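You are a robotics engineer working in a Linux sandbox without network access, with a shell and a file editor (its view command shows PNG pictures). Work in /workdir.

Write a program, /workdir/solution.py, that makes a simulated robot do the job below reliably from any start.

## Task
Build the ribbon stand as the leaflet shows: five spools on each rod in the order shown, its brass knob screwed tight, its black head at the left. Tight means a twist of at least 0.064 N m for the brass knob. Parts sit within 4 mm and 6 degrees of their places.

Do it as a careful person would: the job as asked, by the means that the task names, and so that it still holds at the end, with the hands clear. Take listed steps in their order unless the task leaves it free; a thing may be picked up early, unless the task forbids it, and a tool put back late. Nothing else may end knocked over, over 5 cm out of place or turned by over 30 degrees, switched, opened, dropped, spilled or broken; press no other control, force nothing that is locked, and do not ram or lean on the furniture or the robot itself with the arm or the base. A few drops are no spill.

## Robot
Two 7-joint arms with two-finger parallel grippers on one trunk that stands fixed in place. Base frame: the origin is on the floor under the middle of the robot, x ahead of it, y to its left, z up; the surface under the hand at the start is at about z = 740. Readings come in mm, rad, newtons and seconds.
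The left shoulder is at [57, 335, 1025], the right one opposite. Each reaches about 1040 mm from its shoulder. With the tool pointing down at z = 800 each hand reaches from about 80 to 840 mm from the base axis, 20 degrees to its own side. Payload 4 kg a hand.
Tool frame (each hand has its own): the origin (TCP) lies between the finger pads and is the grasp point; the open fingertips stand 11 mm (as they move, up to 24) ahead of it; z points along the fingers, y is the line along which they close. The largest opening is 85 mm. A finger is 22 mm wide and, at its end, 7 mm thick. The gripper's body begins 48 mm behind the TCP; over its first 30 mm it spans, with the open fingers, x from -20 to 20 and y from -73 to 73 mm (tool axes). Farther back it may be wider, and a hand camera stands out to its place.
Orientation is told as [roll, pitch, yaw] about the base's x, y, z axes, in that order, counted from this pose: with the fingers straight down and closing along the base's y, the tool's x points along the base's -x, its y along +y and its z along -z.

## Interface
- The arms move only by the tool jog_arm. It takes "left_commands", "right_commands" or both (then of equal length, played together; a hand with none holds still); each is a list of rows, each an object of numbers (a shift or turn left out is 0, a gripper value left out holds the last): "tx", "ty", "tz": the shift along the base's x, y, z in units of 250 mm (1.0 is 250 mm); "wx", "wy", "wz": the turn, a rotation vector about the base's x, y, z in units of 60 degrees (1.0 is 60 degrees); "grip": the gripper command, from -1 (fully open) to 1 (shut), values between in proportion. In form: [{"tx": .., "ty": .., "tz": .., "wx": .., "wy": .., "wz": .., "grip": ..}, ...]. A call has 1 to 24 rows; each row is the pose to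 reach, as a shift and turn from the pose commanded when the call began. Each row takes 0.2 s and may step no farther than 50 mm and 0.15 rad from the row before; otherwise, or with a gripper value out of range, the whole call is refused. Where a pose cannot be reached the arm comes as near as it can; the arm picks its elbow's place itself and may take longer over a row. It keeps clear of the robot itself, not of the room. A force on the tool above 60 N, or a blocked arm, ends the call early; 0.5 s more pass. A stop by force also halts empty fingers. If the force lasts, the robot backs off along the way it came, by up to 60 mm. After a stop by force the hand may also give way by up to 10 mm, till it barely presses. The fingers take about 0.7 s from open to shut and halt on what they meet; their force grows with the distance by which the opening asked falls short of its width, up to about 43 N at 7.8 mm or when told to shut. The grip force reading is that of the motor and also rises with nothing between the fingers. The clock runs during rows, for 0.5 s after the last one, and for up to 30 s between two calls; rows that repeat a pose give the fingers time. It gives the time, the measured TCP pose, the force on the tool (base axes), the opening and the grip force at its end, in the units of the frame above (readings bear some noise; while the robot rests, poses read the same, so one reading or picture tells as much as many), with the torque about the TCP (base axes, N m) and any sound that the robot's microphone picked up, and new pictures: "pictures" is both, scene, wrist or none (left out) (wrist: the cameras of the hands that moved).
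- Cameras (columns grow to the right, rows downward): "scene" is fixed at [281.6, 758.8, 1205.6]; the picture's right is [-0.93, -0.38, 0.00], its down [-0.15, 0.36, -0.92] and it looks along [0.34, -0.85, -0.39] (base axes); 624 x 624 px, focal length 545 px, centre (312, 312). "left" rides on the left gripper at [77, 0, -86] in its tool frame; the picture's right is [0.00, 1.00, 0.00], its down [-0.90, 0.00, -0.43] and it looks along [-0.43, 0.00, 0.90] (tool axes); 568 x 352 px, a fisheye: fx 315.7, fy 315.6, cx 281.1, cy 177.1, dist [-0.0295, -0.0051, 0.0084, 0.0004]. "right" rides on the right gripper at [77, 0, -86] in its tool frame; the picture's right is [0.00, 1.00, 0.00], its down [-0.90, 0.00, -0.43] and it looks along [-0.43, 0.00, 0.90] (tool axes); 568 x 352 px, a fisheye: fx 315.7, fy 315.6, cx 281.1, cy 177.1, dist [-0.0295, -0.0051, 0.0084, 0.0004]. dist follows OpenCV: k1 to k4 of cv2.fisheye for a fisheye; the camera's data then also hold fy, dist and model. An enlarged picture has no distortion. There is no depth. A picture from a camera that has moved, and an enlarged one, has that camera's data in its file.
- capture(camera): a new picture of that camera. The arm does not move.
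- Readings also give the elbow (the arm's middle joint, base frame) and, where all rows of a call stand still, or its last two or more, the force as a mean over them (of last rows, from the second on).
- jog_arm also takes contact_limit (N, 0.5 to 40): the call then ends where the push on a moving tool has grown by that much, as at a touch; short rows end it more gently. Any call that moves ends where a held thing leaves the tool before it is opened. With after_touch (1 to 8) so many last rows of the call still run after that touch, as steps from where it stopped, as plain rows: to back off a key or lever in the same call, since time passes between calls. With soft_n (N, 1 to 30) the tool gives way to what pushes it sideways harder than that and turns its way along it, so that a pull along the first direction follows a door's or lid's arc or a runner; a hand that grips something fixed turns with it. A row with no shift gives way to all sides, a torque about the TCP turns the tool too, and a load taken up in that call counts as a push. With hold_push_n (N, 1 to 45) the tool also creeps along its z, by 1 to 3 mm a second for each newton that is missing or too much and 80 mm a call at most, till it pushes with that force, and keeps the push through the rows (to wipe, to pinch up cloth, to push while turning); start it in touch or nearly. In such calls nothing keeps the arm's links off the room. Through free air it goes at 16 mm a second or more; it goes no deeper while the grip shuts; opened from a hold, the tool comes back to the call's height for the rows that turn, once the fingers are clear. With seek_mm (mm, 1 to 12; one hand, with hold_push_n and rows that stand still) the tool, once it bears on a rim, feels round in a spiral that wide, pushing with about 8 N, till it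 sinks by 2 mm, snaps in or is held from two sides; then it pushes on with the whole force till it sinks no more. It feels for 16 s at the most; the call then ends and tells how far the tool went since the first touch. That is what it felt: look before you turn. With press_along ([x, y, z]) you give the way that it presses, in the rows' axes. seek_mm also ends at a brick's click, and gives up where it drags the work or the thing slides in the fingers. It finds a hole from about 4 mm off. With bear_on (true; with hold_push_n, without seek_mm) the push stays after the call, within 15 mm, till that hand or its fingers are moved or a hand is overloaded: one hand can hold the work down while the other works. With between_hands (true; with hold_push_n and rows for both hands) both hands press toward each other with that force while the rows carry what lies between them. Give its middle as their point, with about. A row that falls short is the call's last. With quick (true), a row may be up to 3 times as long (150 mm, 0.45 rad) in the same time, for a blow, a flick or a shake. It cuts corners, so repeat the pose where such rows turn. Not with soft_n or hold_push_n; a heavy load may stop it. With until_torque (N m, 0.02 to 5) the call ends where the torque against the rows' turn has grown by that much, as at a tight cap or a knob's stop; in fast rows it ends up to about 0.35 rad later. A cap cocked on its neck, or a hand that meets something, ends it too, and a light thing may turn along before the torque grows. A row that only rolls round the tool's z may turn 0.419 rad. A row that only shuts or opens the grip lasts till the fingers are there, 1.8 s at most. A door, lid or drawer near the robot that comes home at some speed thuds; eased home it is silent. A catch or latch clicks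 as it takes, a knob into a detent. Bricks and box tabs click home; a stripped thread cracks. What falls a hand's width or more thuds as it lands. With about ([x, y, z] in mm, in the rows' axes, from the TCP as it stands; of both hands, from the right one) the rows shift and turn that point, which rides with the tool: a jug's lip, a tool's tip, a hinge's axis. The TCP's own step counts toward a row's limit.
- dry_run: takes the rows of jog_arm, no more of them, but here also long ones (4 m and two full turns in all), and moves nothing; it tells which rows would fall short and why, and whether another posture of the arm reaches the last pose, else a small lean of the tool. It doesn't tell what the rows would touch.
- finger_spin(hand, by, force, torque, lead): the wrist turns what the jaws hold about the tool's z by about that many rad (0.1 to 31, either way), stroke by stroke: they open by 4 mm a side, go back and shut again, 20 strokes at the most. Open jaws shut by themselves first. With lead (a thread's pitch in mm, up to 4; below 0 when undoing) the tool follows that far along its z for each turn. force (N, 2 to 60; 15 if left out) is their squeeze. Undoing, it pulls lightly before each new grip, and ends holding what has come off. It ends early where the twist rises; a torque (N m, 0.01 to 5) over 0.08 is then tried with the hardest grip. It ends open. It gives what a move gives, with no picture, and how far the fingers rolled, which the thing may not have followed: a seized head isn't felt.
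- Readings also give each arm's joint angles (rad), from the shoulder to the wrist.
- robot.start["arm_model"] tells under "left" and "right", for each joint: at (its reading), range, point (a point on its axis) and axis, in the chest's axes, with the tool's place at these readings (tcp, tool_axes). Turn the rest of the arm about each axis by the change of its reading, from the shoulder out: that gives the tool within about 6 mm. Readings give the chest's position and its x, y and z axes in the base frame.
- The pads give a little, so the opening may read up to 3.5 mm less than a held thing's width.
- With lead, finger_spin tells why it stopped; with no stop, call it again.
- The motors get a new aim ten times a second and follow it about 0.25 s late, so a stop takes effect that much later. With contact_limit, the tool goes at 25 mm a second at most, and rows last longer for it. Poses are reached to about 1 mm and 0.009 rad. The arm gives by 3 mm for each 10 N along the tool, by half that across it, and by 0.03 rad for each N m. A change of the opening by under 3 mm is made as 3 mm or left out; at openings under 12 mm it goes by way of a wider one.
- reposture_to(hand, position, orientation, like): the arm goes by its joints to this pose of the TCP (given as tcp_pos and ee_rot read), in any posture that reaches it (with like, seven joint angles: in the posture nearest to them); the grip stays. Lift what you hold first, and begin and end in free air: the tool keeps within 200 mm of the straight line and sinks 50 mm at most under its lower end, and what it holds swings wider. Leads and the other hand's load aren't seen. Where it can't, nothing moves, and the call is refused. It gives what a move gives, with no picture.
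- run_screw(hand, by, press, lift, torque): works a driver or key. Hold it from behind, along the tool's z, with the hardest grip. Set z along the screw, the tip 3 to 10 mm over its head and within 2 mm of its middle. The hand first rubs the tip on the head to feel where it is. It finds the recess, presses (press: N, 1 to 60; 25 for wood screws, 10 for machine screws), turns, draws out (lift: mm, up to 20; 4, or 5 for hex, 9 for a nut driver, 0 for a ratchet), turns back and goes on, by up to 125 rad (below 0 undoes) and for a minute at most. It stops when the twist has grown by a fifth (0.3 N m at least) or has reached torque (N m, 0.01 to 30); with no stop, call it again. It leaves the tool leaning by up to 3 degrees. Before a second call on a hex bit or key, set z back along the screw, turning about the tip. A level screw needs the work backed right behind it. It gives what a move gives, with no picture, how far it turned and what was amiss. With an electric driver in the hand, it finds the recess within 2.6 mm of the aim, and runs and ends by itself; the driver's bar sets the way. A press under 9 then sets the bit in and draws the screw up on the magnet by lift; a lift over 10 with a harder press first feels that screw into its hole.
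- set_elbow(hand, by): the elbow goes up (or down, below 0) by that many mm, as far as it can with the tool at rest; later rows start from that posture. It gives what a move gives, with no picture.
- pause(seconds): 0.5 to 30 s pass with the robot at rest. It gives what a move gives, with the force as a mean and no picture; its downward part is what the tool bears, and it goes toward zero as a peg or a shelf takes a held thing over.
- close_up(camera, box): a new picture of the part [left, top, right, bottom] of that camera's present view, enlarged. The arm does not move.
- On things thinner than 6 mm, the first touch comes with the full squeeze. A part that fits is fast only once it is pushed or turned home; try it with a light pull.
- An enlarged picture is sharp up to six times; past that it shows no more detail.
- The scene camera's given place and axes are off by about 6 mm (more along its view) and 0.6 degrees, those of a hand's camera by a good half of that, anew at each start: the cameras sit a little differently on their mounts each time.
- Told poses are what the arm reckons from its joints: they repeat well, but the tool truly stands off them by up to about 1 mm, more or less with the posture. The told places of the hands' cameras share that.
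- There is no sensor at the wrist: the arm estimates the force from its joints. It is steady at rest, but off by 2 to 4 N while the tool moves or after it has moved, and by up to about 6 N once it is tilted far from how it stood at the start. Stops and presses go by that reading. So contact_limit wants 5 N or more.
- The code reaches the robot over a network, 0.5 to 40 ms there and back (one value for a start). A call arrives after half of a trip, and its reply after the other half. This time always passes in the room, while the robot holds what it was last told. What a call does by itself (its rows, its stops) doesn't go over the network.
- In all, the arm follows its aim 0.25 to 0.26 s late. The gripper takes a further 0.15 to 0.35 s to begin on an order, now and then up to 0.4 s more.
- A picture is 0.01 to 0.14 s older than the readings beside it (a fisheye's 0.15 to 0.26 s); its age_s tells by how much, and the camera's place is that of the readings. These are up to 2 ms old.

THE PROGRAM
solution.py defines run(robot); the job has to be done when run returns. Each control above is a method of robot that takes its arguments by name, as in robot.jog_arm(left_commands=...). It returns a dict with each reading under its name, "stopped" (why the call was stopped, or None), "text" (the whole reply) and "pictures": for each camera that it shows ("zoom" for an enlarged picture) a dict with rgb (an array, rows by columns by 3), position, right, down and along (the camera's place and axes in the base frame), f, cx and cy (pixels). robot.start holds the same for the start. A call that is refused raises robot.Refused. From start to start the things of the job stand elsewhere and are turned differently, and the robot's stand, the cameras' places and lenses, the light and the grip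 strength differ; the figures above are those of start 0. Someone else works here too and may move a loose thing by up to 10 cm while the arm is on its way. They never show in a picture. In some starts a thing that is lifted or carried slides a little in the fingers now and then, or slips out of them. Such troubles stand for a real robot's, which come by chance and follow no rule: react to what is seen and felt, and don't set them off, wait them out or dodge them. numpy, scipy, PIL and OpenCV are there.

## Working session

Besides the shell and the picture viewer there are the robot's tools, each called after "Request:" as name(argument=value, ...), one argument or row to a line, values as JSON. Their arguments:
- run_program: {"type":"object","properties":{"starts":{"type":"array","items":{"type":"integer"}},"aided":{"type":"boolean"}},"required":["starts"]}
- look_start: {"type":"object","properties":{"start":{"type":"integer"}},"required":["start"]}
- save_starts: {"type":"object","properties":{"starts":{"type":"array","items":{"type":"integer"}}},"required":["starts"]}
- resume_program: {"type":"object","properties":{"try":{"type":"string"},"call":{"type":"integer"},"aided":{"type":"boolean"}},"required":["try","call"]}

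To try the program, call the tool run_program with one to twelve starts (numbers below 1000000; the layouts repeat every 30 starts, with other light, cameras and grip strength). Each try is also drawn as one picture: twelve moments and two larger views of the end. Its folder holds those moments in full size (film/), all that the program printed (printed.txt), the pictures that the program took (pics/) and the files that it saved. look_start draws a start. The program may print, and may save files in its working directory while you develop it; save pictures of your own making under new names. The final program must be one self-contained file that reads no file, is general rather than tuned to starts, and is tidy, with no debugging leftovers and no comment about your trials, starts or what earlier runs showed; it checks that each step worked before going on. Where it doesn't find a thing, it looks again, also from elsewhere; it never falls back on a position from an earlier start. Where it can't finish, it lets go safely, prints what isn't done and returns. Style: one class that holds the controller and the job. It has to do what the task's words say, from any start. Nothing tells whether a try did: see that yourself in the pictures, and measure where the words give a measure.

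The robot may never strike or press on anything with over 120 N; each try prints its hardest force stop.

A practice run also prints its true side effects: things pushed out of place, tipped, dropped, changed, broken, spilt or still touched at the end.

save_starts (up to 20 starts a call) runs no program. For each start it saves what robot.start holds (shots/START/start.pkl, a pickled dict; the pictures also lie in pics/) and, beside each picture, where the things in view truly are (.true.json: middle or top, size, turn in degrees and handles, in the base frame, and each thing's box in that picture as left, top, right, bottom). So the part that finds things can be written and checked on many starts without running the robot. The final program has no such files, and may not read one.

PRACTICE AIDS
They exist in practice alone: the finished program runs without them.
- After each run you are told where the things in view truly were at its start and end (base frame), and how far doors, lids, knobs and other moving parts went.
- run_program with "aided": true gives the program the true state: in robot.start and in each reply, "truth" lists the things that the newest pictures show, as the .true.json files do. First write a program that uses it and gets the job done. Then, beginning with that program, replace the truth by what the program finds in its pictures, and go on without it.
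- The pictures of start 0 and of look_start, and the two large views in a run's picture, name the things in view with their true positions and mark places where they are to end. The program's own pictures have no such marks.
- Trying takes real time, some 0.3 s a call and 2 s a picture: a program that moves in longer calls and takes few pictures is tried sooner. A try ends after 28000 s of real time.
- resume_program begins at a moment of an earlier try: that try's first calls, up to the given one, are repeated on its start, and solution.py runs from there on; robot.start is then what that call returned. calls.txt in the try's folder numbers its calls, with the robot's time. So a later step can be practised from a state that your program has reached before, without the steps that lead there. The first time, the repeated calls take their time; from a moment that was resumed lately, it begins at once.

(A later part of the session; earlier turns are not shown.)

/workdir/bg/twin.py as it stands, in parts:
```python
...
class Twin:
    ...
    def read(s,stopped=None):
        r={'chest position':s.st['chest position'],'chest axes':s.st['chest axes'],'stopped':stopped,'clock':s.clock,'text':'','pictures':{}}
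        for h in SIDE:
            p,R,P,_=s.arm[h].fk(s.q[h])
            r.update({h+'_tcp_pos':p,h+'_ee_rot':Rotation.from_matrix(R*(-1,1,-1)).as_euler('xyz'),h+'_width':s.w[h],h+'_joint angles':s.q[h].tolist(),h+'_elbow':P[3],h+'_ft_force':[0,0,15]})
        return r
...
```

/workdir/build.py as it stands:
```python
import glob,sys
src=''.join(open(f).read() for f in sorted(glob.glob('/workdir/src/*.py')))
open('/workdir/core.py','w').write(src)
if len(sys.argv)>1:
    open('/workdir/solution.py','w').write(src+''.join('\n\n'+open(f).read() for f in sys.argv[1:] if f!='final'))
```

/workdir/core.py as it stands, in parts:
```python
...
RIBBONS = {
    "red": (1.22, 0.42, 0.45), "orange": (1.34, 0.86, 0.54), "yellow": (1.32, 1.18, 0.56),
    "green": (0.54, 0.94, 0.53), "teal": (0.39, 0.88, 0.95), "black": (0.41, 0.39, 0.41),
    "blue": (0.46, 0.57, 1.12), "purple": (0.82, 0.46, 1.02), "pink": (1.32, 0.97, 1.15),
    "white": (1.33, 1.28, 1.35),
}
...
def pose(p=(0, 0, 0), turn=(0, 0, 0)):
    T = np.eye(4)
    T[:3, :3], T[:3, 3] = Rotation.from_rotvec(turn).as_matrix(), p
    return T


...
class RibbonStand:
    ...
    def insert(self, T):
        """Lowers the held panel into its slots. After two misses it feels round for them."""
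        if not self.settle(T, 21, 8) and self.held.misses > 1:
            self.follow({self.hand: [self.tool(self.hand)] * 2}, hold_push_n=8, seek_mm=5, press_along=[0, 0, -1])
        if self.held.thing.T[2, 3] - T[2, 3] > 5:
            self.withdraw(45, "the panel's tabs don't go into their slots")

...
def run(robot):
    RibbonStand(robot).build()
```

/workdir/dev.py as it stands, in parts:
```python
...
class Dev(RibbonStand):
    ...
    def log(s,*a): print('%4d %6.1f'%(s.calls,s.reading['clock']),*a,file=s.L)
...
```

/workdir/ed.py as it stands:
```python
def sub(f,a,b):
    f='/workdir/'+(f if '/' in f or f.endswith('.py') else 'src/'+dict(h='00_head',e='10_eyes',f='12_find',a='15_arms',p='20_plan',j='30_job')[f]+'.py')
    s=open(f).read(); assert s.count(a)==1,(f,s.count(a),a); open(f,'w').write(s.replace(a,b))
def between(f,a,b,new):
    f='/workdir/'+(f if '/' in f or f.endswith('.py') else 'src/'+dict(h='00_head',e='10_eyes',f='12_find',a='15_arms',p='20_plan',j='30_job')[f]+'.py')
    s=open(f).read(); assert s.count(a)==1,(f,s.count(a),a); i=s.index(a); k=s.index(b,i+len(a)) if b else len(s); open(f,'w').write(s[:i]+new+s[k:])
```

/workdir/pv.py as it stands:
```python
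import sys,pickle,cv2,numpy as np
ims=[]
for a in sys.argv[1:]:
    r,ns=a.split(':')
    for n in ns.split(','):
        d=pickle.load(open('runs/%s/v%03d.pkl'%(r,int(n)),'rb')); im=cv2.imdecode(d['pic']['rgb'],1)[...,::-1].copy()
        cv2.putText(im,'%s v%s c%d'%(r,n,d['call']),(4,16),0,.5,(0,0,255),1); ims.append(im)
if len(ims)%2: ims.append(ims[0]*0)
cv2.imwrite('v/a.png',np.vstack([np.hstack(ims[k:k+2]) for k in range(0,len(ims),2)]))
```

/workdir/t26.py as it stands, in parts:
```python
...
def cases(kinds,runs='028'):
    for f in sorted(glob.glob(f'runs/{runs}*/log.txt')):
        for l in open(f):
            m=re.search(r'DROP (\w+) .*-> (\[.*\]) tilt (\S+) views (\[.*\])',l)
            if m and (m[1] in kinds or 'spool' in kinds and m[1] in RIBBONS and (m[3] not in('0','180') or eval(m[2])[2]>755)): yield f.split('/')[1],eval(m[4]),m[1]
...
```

```bash
cd /workdir && python3 pv.py 031_start9:16,17,18 031_start16:10,11,12 && grep -c . runs/031_start9/log.txt
```

```text
360
```

View /workdir/v/a.png

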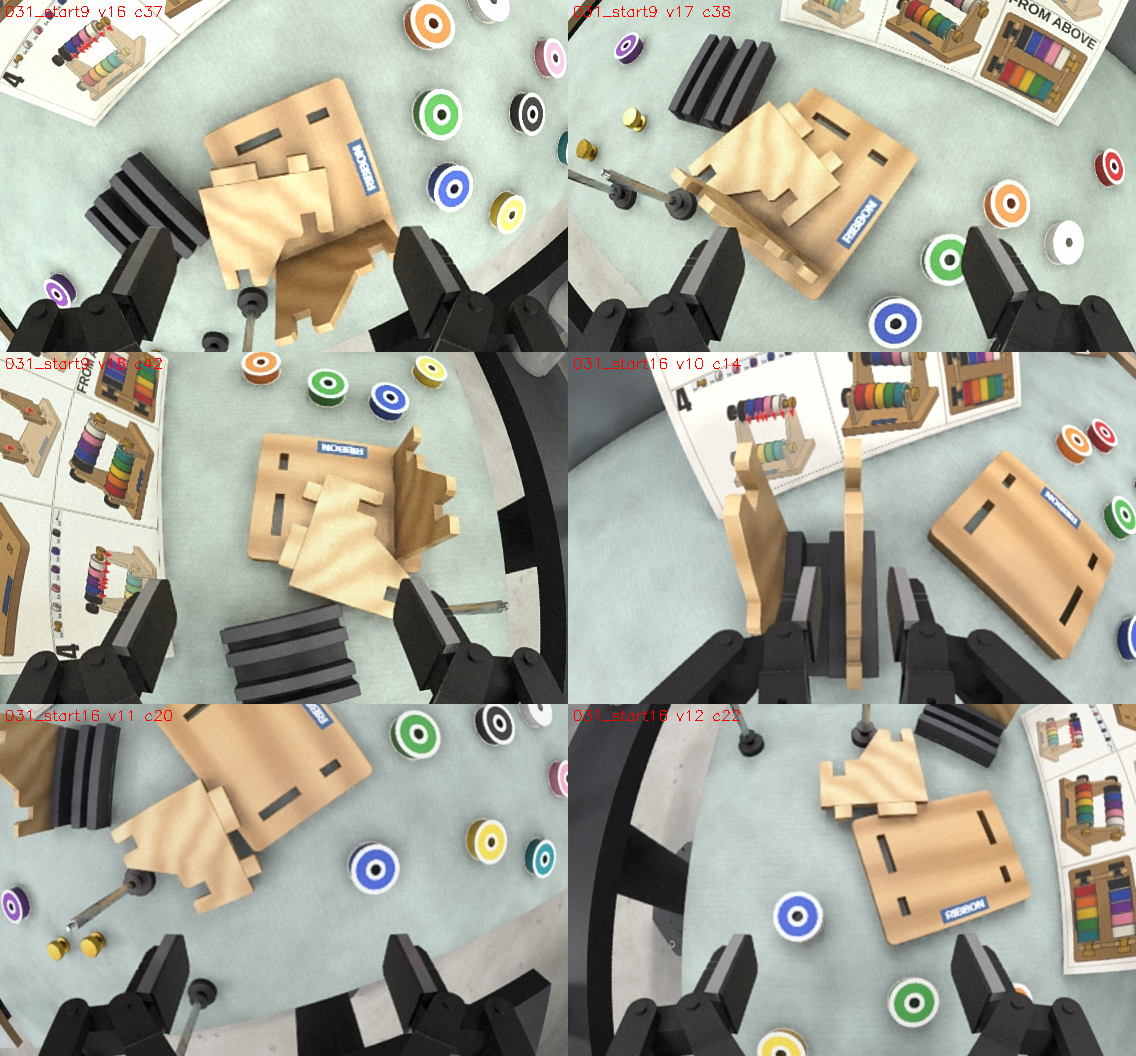

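```bash
cd /workdir && grep -H "slipped" runs/02[0-79]*/log.txt | cut -c1-120; echo; ls -d runs/02[3-79]* | wc -l; grep -H "left the tool" runs/0*/log.txt runs/0*/printed.txt | cut -c1-60 | head -20; cat t27.sh; cat t28.py
```

```text
runs/025_start2/log.txt:  96  267.4 SETBACK the panel slipped out of the fingers
runs/025_start2/log.txt:    raise self.Setback(f"the {thing.name} slipped out of the fingers")
runs/025_start2/log.txt:<run_path>.RibbonStand.Setback: the panel slipped out of the fingers
runs/027_start12/log.txt: 296  706.2 SETBACK the white slipped out of the fingers
runs/027_start16/log.txt: 384  964.5 SETBACK the rear rod slipped out of the fingers
runs/027_start3/log.txt:  89  210.1 SETBACK the red slipped out of the fingers

29
runs/018_start12/log.txt:  84  203.6     l n3 err [0.4 0.6 0
runs/025_start2/log.txt:  96  267.4     l n4 err [ 0.4 -0.4 
runs/027_start12/log.txt: 296  706.2     r n12 err [ 6.610e+
runs/027_start16/log.txt: 384  964.5     r n12 err [-53.5  3
runs/027_start3/log.txt:  89  210.1     r n4 err [ 0.7 -0.6 
runs/028_start3/log.txt:  63  172.5     r n4 err [-0.3  0.  
runs/009_start7/printed.txt:STOPPED stopped in row 4 (left h
runs/009_start7/printed.txt:SHORT left joints allow a turn a
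export OMP_NUM_THREADS=1 OPENBLAS_NUM_THREADS=1; python3 build.py; (python3 t27.py $1 0 > /tmp/a0 2>&1 & sleep 1; python3 t27.py $1 1 > /tmp/a1 2>&1; wait); cat /tmp/a0 /tmp/a1 | cut -c1-200
from t26 import *
run,n,name=sys.argv[1].split(':'); ns=[int(x) for x in n.split(',')]
o,V,th,tr=load(run,ns,name); print([(t.name,t.T[:3,3]) for t in o.things if t.kind==th.kind and t.T is not None],tr)
mid=dict(spool=11,knob=14,panel=53.5,rod=76)[th.kind]*UP
for k,lie in enumerate(o.lies(th)+list(fallen_lies(th))):
    r=[]
    for T in o.candidates(V,lie,BENCH,int(sys.argv[2])):
        U,c=o.sighting(V,th,T,k>0); r.append('%s>%.2f%s%s'%(np.round(apply(T,mid))[:2].astype(int),c,np.round(apply(U,mid)).astype(int) if c else '','' if o.has_room(th,U) else 'X'))
    print(k,*r)
```

```bash
cd /workdir && cat t26.py t27.py; cat off.py; grep -h "DROP panel" runs/028*/log.txt | cut -c1-150
```

```text
from off import *
import sys,re,glob
def cases(kinds,runs='028'):
    for f in sorted(glob.glob(f'runs/{runs}*/log.txt')):
        for l in open(f):
            m=re.search(r'DROP (\w+) .*-> (\[.*\]) tilt (\S+) views (\[.*\])',l)
            if m and (m[1] in kinds or 'spool' in kinds and m[1] in RIBBONS and (m[3] not in('0','180') or eval(m[2])[2]>755)): yield f.split('/')[1],eval(m[4]),m[1]
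def load(run,ns,name):
    o=Off(); V=[vload(run,n,o)[1] for n in ns]; d=vload(run,ns[-1],o)[2]
    th=[t for t in o.things if t.name==name and t.T is None and t.guesses][-1]; o.things=[t for t in o.things if t.kind!='groove' and (t.T is not None or t is th)]
    key=dict(panel='panel',knob='knob').get(th.kind,th.name+' ribbon' if th.kind=='spool' else 'rod')
    tr={tuple(np.int_(t['centre']).tolist()):t.get('tilt') for n in ns for t in vload(run,n)[2]['truth'] or [] if key in t['name']}
    return o,V,th,tr
if __name__=='__main__':
  for run,ns,name in cases(sys.argv[1].split(',')):
    o,V,th,tr=load(run,ns,name); form=shape_of(th); t0=time.time(); print(run,ns[0],name,tr)
    mid=dict(spool=11,knob=14,panel=53.5,rod=76)[th.kind]*UP
    for k,lie in enumerate(fallen_lies(th)):
        res=[]
        for T in o.candidates(V,lie,BENCH,3):
            U,sh=o.fit(V,form,T,(6,6,5,.15,.15,0.15))
            res.append('%.2f%s t%d %s'%(sh,np.round(apply(U,mid)).astype(int),np.degrees(np.arccos(U[2,2])),o.ribbon(V,U) if th.kind=='spool' else ''))
        print('   ',k,' '.join(res))
    print('   t',round(time.time()-t0))
from t26 import *
C=list(cases(sys.argv[1].split(',')))+[c for c in cases(sys.argv[1].split(','),'025')]
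if 'rod' in sys.argv[1]: C+=[('026_start13',[47,48,49],'front rod')]
IM=[]
for run,ns,name in C[int(sys.argv[2])::2]:
    o,V,th,tr=load(run,ns,name); t0=time.time(); S=[]; sg=o.sighting; th.guesses=th.guesses[-1:] if run<'025' or run>'026' else [pose((0,0,0))]
    def spy(*a,**k):
        r=sg(*a,**k)
        if r[1]>0 and o.has_room(th,r[0]): S.append(r[::-1])
        return r
    o.sighting=spy; o.detect(V); IM.append(draw(o,V[0],[(shape_of(th),th.T)] if th.T is not None else [],scale=1)); cv2.putText(IM[-1],run[2:]+':%d'%ns[0],(5,20),0,.6,(0,0,255),2); cv2.imwrite('v/d%s.png'%sys.argv[2],np.vstack([np.hstack((IM+[0*IM[0]]*2)[k:k+3]) for k in range(0,len(IM),3)]))
    mid=dict(spool=11,knob=14,panel=53.5,rod=76)[th.kind]*UP
    print(run[2:],ns[0],name,tr,'=>',None if th.T is None else (np.round(apply(th.T,mid)).astype(int).tolist(),round(np.degrees(np.arccos(np.clip(th.T[2,2],-1,1))))),' '.join('%.2f%s'%(c,'*' if T is th.T else '' if th.T is not None and length(apply(T,mid)-apply(th.T,mid))<15 else '!') for c,T in sorted(S,key=lambda x:-x[0])[:4]),'t',round(time.time()-t0),flush=True)
import pickle, numpy as np, cv2, subprocess, time
subprocess.run(['python3','/workdir/build.py'])
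from core import *
from truth import layout
from mont import mont
np.set_printoptions(precision=2,suppress=True,linewidth=200)
class Off(RibbonStand):
    def __init__(s):
        s._T=pose(); RibbonStand.__init__(s,SimpleNamespace(start={'chest position':[0,0,1025],'chest axes':np.eye(3)}))
    def tool(s,h): return s._T
    def opening(s,h): return s._w
    def mk(s,h,pic,tool,w=85):
        T=pose(tool[0]); T[:3,:3]=tool[1]; s._T=T; s._w=w; s.reading={'pictures':{h:pic}}
        return s.view(h)
    def load(s,f,h):
        p=pickle.load(open(f,'rb')); return s.mk(h,p,p['tool'],p['width'])
def survey(n):
    o=Off(); d=pickle.load(open(f'runs/017_start{n}/survey.pkl','rb'))
    return o,[o.mk(*v) for v in d['V']]
def draw(o,view,items,scale=2,crop=None,blind=False):
    im=np.clip(view.rgb*170,0,255).astype(np.uint8)[...,::-1].copy()
    im=cv2.resize(im,None,fx=scale,fy=scale,interpolation=cv2.INTER_CUBIC)
    if blind:
        for c in cv2.findContours(view.blind,cv2.RETR_LIST,cv2.CHAIN_APPROX_NONE)[0]: cv2.polylines(im,[((c+.5)*scale).astype(np.int32)],True,(0,255,255),1)
    U=[]
    for form,T,*kw in items:
        m=o.visible_edges(view,SHAPES[form] if isinstance(form,str) else form,T,kw[0] if kw else ())
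        for u in o.project(view,apply(T,m[:,0])):
            U.append((u+.5)*scale); cv2.circle(im,tuple(np.rint(((u+.5)*scale-.5)*16).astype(int)),16,(0,0,255),-1,cv2.LINE_AA,4)
    if crop and U:
        U=np.array(U); a=np.maximum(U.min(0)-crop,0).astype(int); b=(U.max(0)+crop).astype(int); im=im[a[1]:b[1],a[0]:b[0]]
    return im
def truthT(t):
    x,y,z=t['centre']; n=t['name']; a=np.radians(t['yaw'])
    if 'base' in n: return 'base',yawed(x,y,758,a)
    if 'panel' in n: return 'panel',yawed(x,y,762,a)
    return ('spool' if 'ribbon' in n else 'rod' if 'rod' in n else 'knob'),yawed(x,y,740,0)
def vload(run,n,o=None):
    """a Dev view -> (Off, view, record)"""
    d=pickle.load(open(f'runs/{run}/v{n:03d}.pkl','rb')); o=o or Off()
    p=dict(d['pic']); p['rgb']=cv2.imdecode(p['rgb'],1)
    o.mount=d['mount']; o.mat=dict(d['mat']); o.things=d['things']; o.held=d['held']; o.fixtures=d.get('fixtures',[]); o.hand=d['hand']; o._T=d['tool']; o._w=d['w']; o.reading={'pictures':{d['hand']:p}}
    return o,o.view(d['hand']),d
def fload(run,n,edges): return pickle.load(open(f'runs/{run}/f{n:03d}_{edges}.pkl','rb'))
def rv(T): return Rotation.from_matrix(T[:3,:3]).as_rotvec()
 105  288.8 DROP panel k1 from [ 683.  115. 1044.] -> [671.0, 126.0, 815.0] tilt 0 views [31, 32]
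 134  340.1 DROP panel k8 from [ 684.   47. 1044.] -> [707.0, 233.0, 815.0] tilt 0 views [38, 39, 40]
 140  356.5 DROP panel k6 from [ 736.  230. 1045.] -> [713.0, 224.0, 814.0] tilt 13 views [38, 39, 40]
 118  301.1 DROP panel k3 from [ 747.   84. 1044.] -> [727.0, 79.0, 815.0] tilt 0 views [36, 37, 38]
 142  349.2 DROP panel k4 from [ 752.   75. 1046.] -> [720.0, 13.0, 762.0] tilt 90 views [46, 47]
 157  386.3 DROP panel k7 from [ 698.  130. 1045.] -> [720.0, 13.0, 762.0] tilt 90 views [49, 50, 51]
 116  300.0 DROP panel k7 from [ 742.   81. 1044.] -> [855.0, 169.0, 804.0] tilt 90 views [36, 37]
 137  352.7 DROP panel k7 from [ 668.   52. 1042.] -> [764.0, 5.0, 757.0] tilt 94 views [41, 42, 43]
  90  248.8 DROP panel k5 from [ 700.  156. 1045.] -> [725.0, 167.0, 815.0] tilt 0 views [31, 32, 33]
 138  345.7 DROP panel k5 from [ 700.   99. 1044.] -> [746.0, 55.0, 815.0] tilt 0 views [37, 38, 39]
```

```bash
cd /workdir && cat > /tmp/e.py <<'EOF'
import sys; sys.path.insert(0,'/workdir')
from ed import *
sub('t26.py','def load(run','''def cases2(kinds,runs):
    for f in sorted(glob.glob(f'runs/{runs}*/log.txt')):
        L=open(f).read().split('\\n'); run=f.split('/')[1]; calls=None
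        for k,l in enumerate(L):
            m=re.match(r' *(\\d+) .* SETBACK the (.*) slipped',l)
            if m and (m[2].split()[-1] in kinds or 'spool' in kinds and m[2] in RIBBONS):
                c1=[int(x.split()[0]) for x in L[k:] if ' detect ' in x][:1]
                calls=calls or [pickle.load(open(p,'rb'))['call'] for p in sorted(glob.glob(f'runs/{run}/v*.pkl'))]
                ns=[n for n,c in enumerate(calls) if c1 and int(m[1])<c<=c1[0]]
                if ns: yield run,ns,m[2]
def load(run''')
sub('t27.py',"+[c for c in cases(sys.argv[1].split(','),'025')]","+[c for r in ('025','027','03') for c in cases2(sys.argv[1].split(','),r)]")
sub('t27.py',"; th.guesses=th.guesses[-1:] if run<'025' or run>'026' else [pose((0,0,0))]","; th.guesses=th.guesses[-1:] if run[:3] not in ('025','026') else [pose((0,0,0))]")
EOF
python3 /tmp/e.py; cat bg/spool.txt bg/plain.txt | cut -c1-300; time bash t27.sh panel
```

```text
 0/3 llr DROP(red0 740,-210)  red:r1.5 r DROP(ora0 673,-125)  ora:r1.5  ora:r1.3 rrrllrrlrrlr | short 0 elb 28 rep 0 flips 0 q6 61@272 link 74@395 arms 172@214 body 7@68 easel 100@1 clock 813 t15
 2/3 llr DROP(red0 824,22)  bas:r0.4  red:r1.3 rr DROP(yel0 464,30)  yel:r1.1 rrllrrlrrlr | short 0 elb 14 rep 0 flips 0 q6 47@280 link 79@373 arms 213@203 body 8@51 easel 34@51 clock 759 t17
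 4/3 llrrlrr DROP(tea0 370,98)  tea:r1.2 llll DROP(blu1 473,113)  blu:l1.3 lrrll | short 0 elb 21 rep 0 flips 0 q6 39@256 link 88@232 arms 126@113 body 11@73 easel 19@50 clock 769 t13
 6/3 llr DROP(red2 501,-43) r red:r1.4 r DROP(ora2 629,-167)  ora:r1.5 rrrrlrrlrrll | short 0 elb 27 rep 0 flips 0 q6 49@47 link 78@137 arms 110@224 body 4@339 easel 20@32 clock 855 t32
 8/3  bas:l0.1 llrrrr DROP(gre2 454,-166)  NOWAY(green [ 454. -166.  767.])  | short 0 elb 8 rep 0 flips 0 q6 45@16 link 145@22 arms 110@83 body 17@55 easel 100@1 clock 212 t9
10/3  bas:l0.1 llr DROP(red1 596,-217)  bas:l0.3  red:r1.3 rrrrlrrr DROP(blu0 424,37)  blu:r1.0  blu:r1.4 rrrlr | short 0 elb 27 rep 0 flips 0 q6 37@76 link 71@331 arms 147@91 body 4@273 easel 100@1 clock 872 t24
18/3 rrrrr DROP(yel1 450,-59)  bas:r0.3  yel:r0.9 rrllr DROP(bla0 517,-66)  bla:r1.3 rlrrll | short 0 elb 23 rep 0 flips 0 q6 42@9 link 59@386 arms 134@123 body 7@235 easel 87@301 clock 798 t20
19/3  bas:r0.3 llr DROP(red1 805,-176)  red:r1.7 rr DROP(yel1 489,-54)  yel:r1.0 rrllrrlrrll | short 0 elb 19 rep 0 flips 0 q6 30@41 link 70@280 arms 171@96 body 10@52 easel 25@42 clock 789 t12
 0/None llrrrrrlrrrlrrlr | short 0 elb 28 rep 0 flips 0 q6 32@16 link 64@366 arms 209@249 body 16@30 easel 100@1 clock 761 t29
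 1/None  bas:l0.1 llrrrrrllrllrrll | short 0 elb 22 rep 0 flips 0 q6 43@223 link 99@223 arms 89@231 body 4@72 easel 63@248 clock 755 t15
 2/None llrrrrrlrrrlrrlr | short 0 elb 16 rep 0 flips 0 q6 35@260 link 67@178 arms 263@257 body 16@69 easel 56@251 clock 693 t30
 3/None  pan:r2.5  bas:l0.5 lrrrrrllrrlrrll | short 0 elb 15 rep 0 flips 0 q6 38@73 link 87@53 arms 145@70 body 7@257 easel 94@52 clock 748 t12
 4/None llllllllllllrrll | short 0 elb 9 rep 0 flips 0 q6 17@86 link 70@60 arms 119@90 body 11@208 easel 48@47 clock 705 t15
 5/None lrrrrrrllrrlrrll | short 0 elb 12 rep 0 flips 0 q6 47@86 link 51@178 arms 183@209 body 7@86 easel 100@1 clock 697 t10
 6/None llrrlllllrrlrrlr | short 0 elb 15 rep 0 flips 0 q6 39@190 link 67@68 arms 126@180 body 4@272 easel 22@34 clock 723 t12
 7/None llrrrrlllrrlrrll | short 0 elb 20 rep 0 flips 0 q6 27@92 link 80@91 arms 131@66 body 15@83 easel 70@30 clock 728 t11
 8/None rlrrrrrllrrlrrll | short 0 elb 22 rep 0 flips 0 q6 49@98 link 84@75 arms 124@219 body 6@97 easel 82@279 clock 762 t12
 9/None llrllllllllllllll | short 0 elb 16 rep 0 flips 0 q6 13@223 link 72@180 arms 135@254 body 5@179 easel 86@34 clock 710 t14
10/None rrrrrrrllrrrrrll | short 0 elb 14 rep 0 flips 0 q6 37@18 link 51@175 arms 170@55 body 8@84 easel 100@1 clock 689 t10
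11/None lrrrrrrlrrrlrrll | short 0 elb 12 rep 0 flips 0 q6 27@58 link 79@65 arms 129@195 body 9@244 easel 19@51 clock 684 t13
12/None llrrrrrlrrrlrrll | short 0 elb 25 rep 0 flips 0 q6 32@291 link 16@192 arms 240@219 body 17@223 easel 100@1 clock 764 t10
13/None llrrrrrllrrlrrll | short 0 elb 15 rep 0 flips 0 q6 60@19 link 92@187 arms 163@52 body 11@283 easel 92@47 clock 743 t20
14/None  pan:r2.5  bas:r0.5 lllllllllllrrll | short 0 elb 14 rep 0 flips 0 q6 32@46 link 85@49 arms 127@88 body 5@260 easel 65@62 clock 734 t24
15/None rrrrrrrllrrrrrrl | short 0 elb 20 rep 0 flips 0 q6 2@65 link 51@185 arms 24@45 body 4@229 easel 78@57 clock 743 t16
16/None  bas:r0.3 r bas:r0.1 lrrrrrllrllrrrr | short 0 elb 20 rep 0 flips 0 q6 61@226 link 41@202 arms 104@232 body 5@107 easel 71@69 clock 771 t40
17/None lrrrrrrllrrlrrll | short 0 elb 14 rep 0 flips 0 q6 37@281 link 74@53 arms 102@208 body 15@107 easel 100@1 clock 725 t19
18/None rrrrrrrllrrlrrll | short 0 elb 14 rep 0 flips 0 q6 45@22 link 84@185 arms 200@183 body 16@271 easel 100@1 clock 697 t24
19/None  bas:r0.3 llrrrrrllrrlrrll | short 0 elb 19 rep 0 flips 0 q6 30@41 link 76@256 arms 169@62 body 13@237 easel 25@42 clock 742 t14
8_start0 31 panel {(685, 184, 815): 0, (671, 126, 815): 0} => ([671, 126, 816], 0) 0.95* 0.90! t 2
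8_start14 38 panel {(713, 224, 814): 13, (736, 204, 816): 2} => None 0.77! 0.74! t 8
8_start3 46 panel {(772, 172, 815): 0, (720, 13, 762): 90} => None  t 7
8_start5 36 panel {(777, 251, 815): 0, (855, 169, 804): 90} => None 0.95! t 2
8_start6 31 panel {(612, 320, 760): 90, (725, 167, 815): 0} => None 0.96! t 2
1_start0 26 panel {(652, -208, 744): 90, (756, 23, 810): 0} => ([653, -208, 746], 89) 0.88* 0.68! t 7
1_start13 19 panel {(568, 242, 764): 103, (682, 181, 815): 0} => ([682, 181, 815], 0) 0.94* 0.93 t 2
1_start16 29 panel {(738, 154, 815): 0, (590, 99, 759): 94} => ([738, 155, 816], 0) 0.93* t 2
1_start19 26 panel {(710, -209, 758): 93, (732, 78, 815): 0} => ([732, 78, 816], 0) 0.93* t 2
1_start5 9 panel {(765, 250, 815): 0, (782, 191, 815): 0} => ([766, 251, 816], 0) 0.81! 0.78* 0.74 t 8
1_start6 25 panel {(722, 227, 815): 0, (694, -5, 810): 0} => ([722, 227, 816], 0) 0.93* t 2
8_start11 38 panel {(707, 233, 815): 0, (571, -158, 766): 90} => None 0.77! t 8
8_start19 36 panel {(800, -23, 759): 87, (727, 79, 815): 0} => None 0.92! t 2
8_start3 49 panel {(608, 234, 766): 86, (720, 13, 762): 90} => ([608, 233, 760], 84) 0.51* t 8
8_start5 41 panel {(764, 5, 757): 94, (905, 155, 785): 90} => ([765, 5, 756], 94) 0.82* 0.55 t 8
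8_start8 37 panel {(588, 161, 804): 90, (746, 55, 815): 0} => ([778, 59, 815], 0) 0.94! 0.51* t 2
1_start13 9 panel {(568, 242, 764): 103, (675, 184, 815): 0} => None 0.84! t 8
1_start16 11 panel {(744, 151, 815): 0, (587, 25, 759): 93} => None 0.94! t 2
1_start19 11 panel {(710, -209, 758): 93, (727, 79, 815): 0} => None 0.94! t 2
1_start2 10 panel {(752, 270, 815): 0, (710, 98, 762): 90} => ([711, 99, 762], 90) 0.77* t 8
1_start5 16 panel {(563, -6, 810): 0, (638, 58, 762): 90} => ([639, 57, 763], 89) 0.86* 0.58! t 8
1_start9 16 panel {(520, 70, 762): 90, (465, 26, 810): 0} => None  t 8
real	1m7.407s
user	1m52.016s
sys	0m1.179s
```

```bash
cd /workdir && ls && wc -l src/*
```

```text
bg
build.py
cfg.py
core.py
dev.py
e1.py
e10.py
e11.py
e12.py
e13.py
e14.py
e15.py
e16.py
e2.py
e3.py
e4.py
e5.py
e6.py
e7.py
e8.py
e9.py
ed.py
ev.py
kin0.py
leaflets.pkl
lg.py
lib0.py
mont.py
off.py
pics
plotl.py
pv.py
qs.py
rect.py
runs
s1.py
shots
shp.py
solution.py
src
src_v1
src_v2
src_v3
src_v4
src_v5
st.py
start0
t.py
t1.py
t10.py
t11.py
t12.py
t13.py
t14.py
t15.py
t16.py
t17.py
t18.py
t19.py
t2.py
t20.py
t21.py
t22.py
t23.py
t24.py
t25.py
t26.py
t27.py
t27.sh
t28.py
t29.py
t3.py
t30.py
t4.py
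t5.py
t6.py
t7.py
t8.py
t9.py
truth.py
tv.sh
tw.sh
twin.py
v
  507 src/00_head.py
  150 src/10_eyes.py
  157 src/12_find.py
  173 src/15_arms.py
  109 src/20_plan.py
  440 src/30_job.py
 1536 total
```

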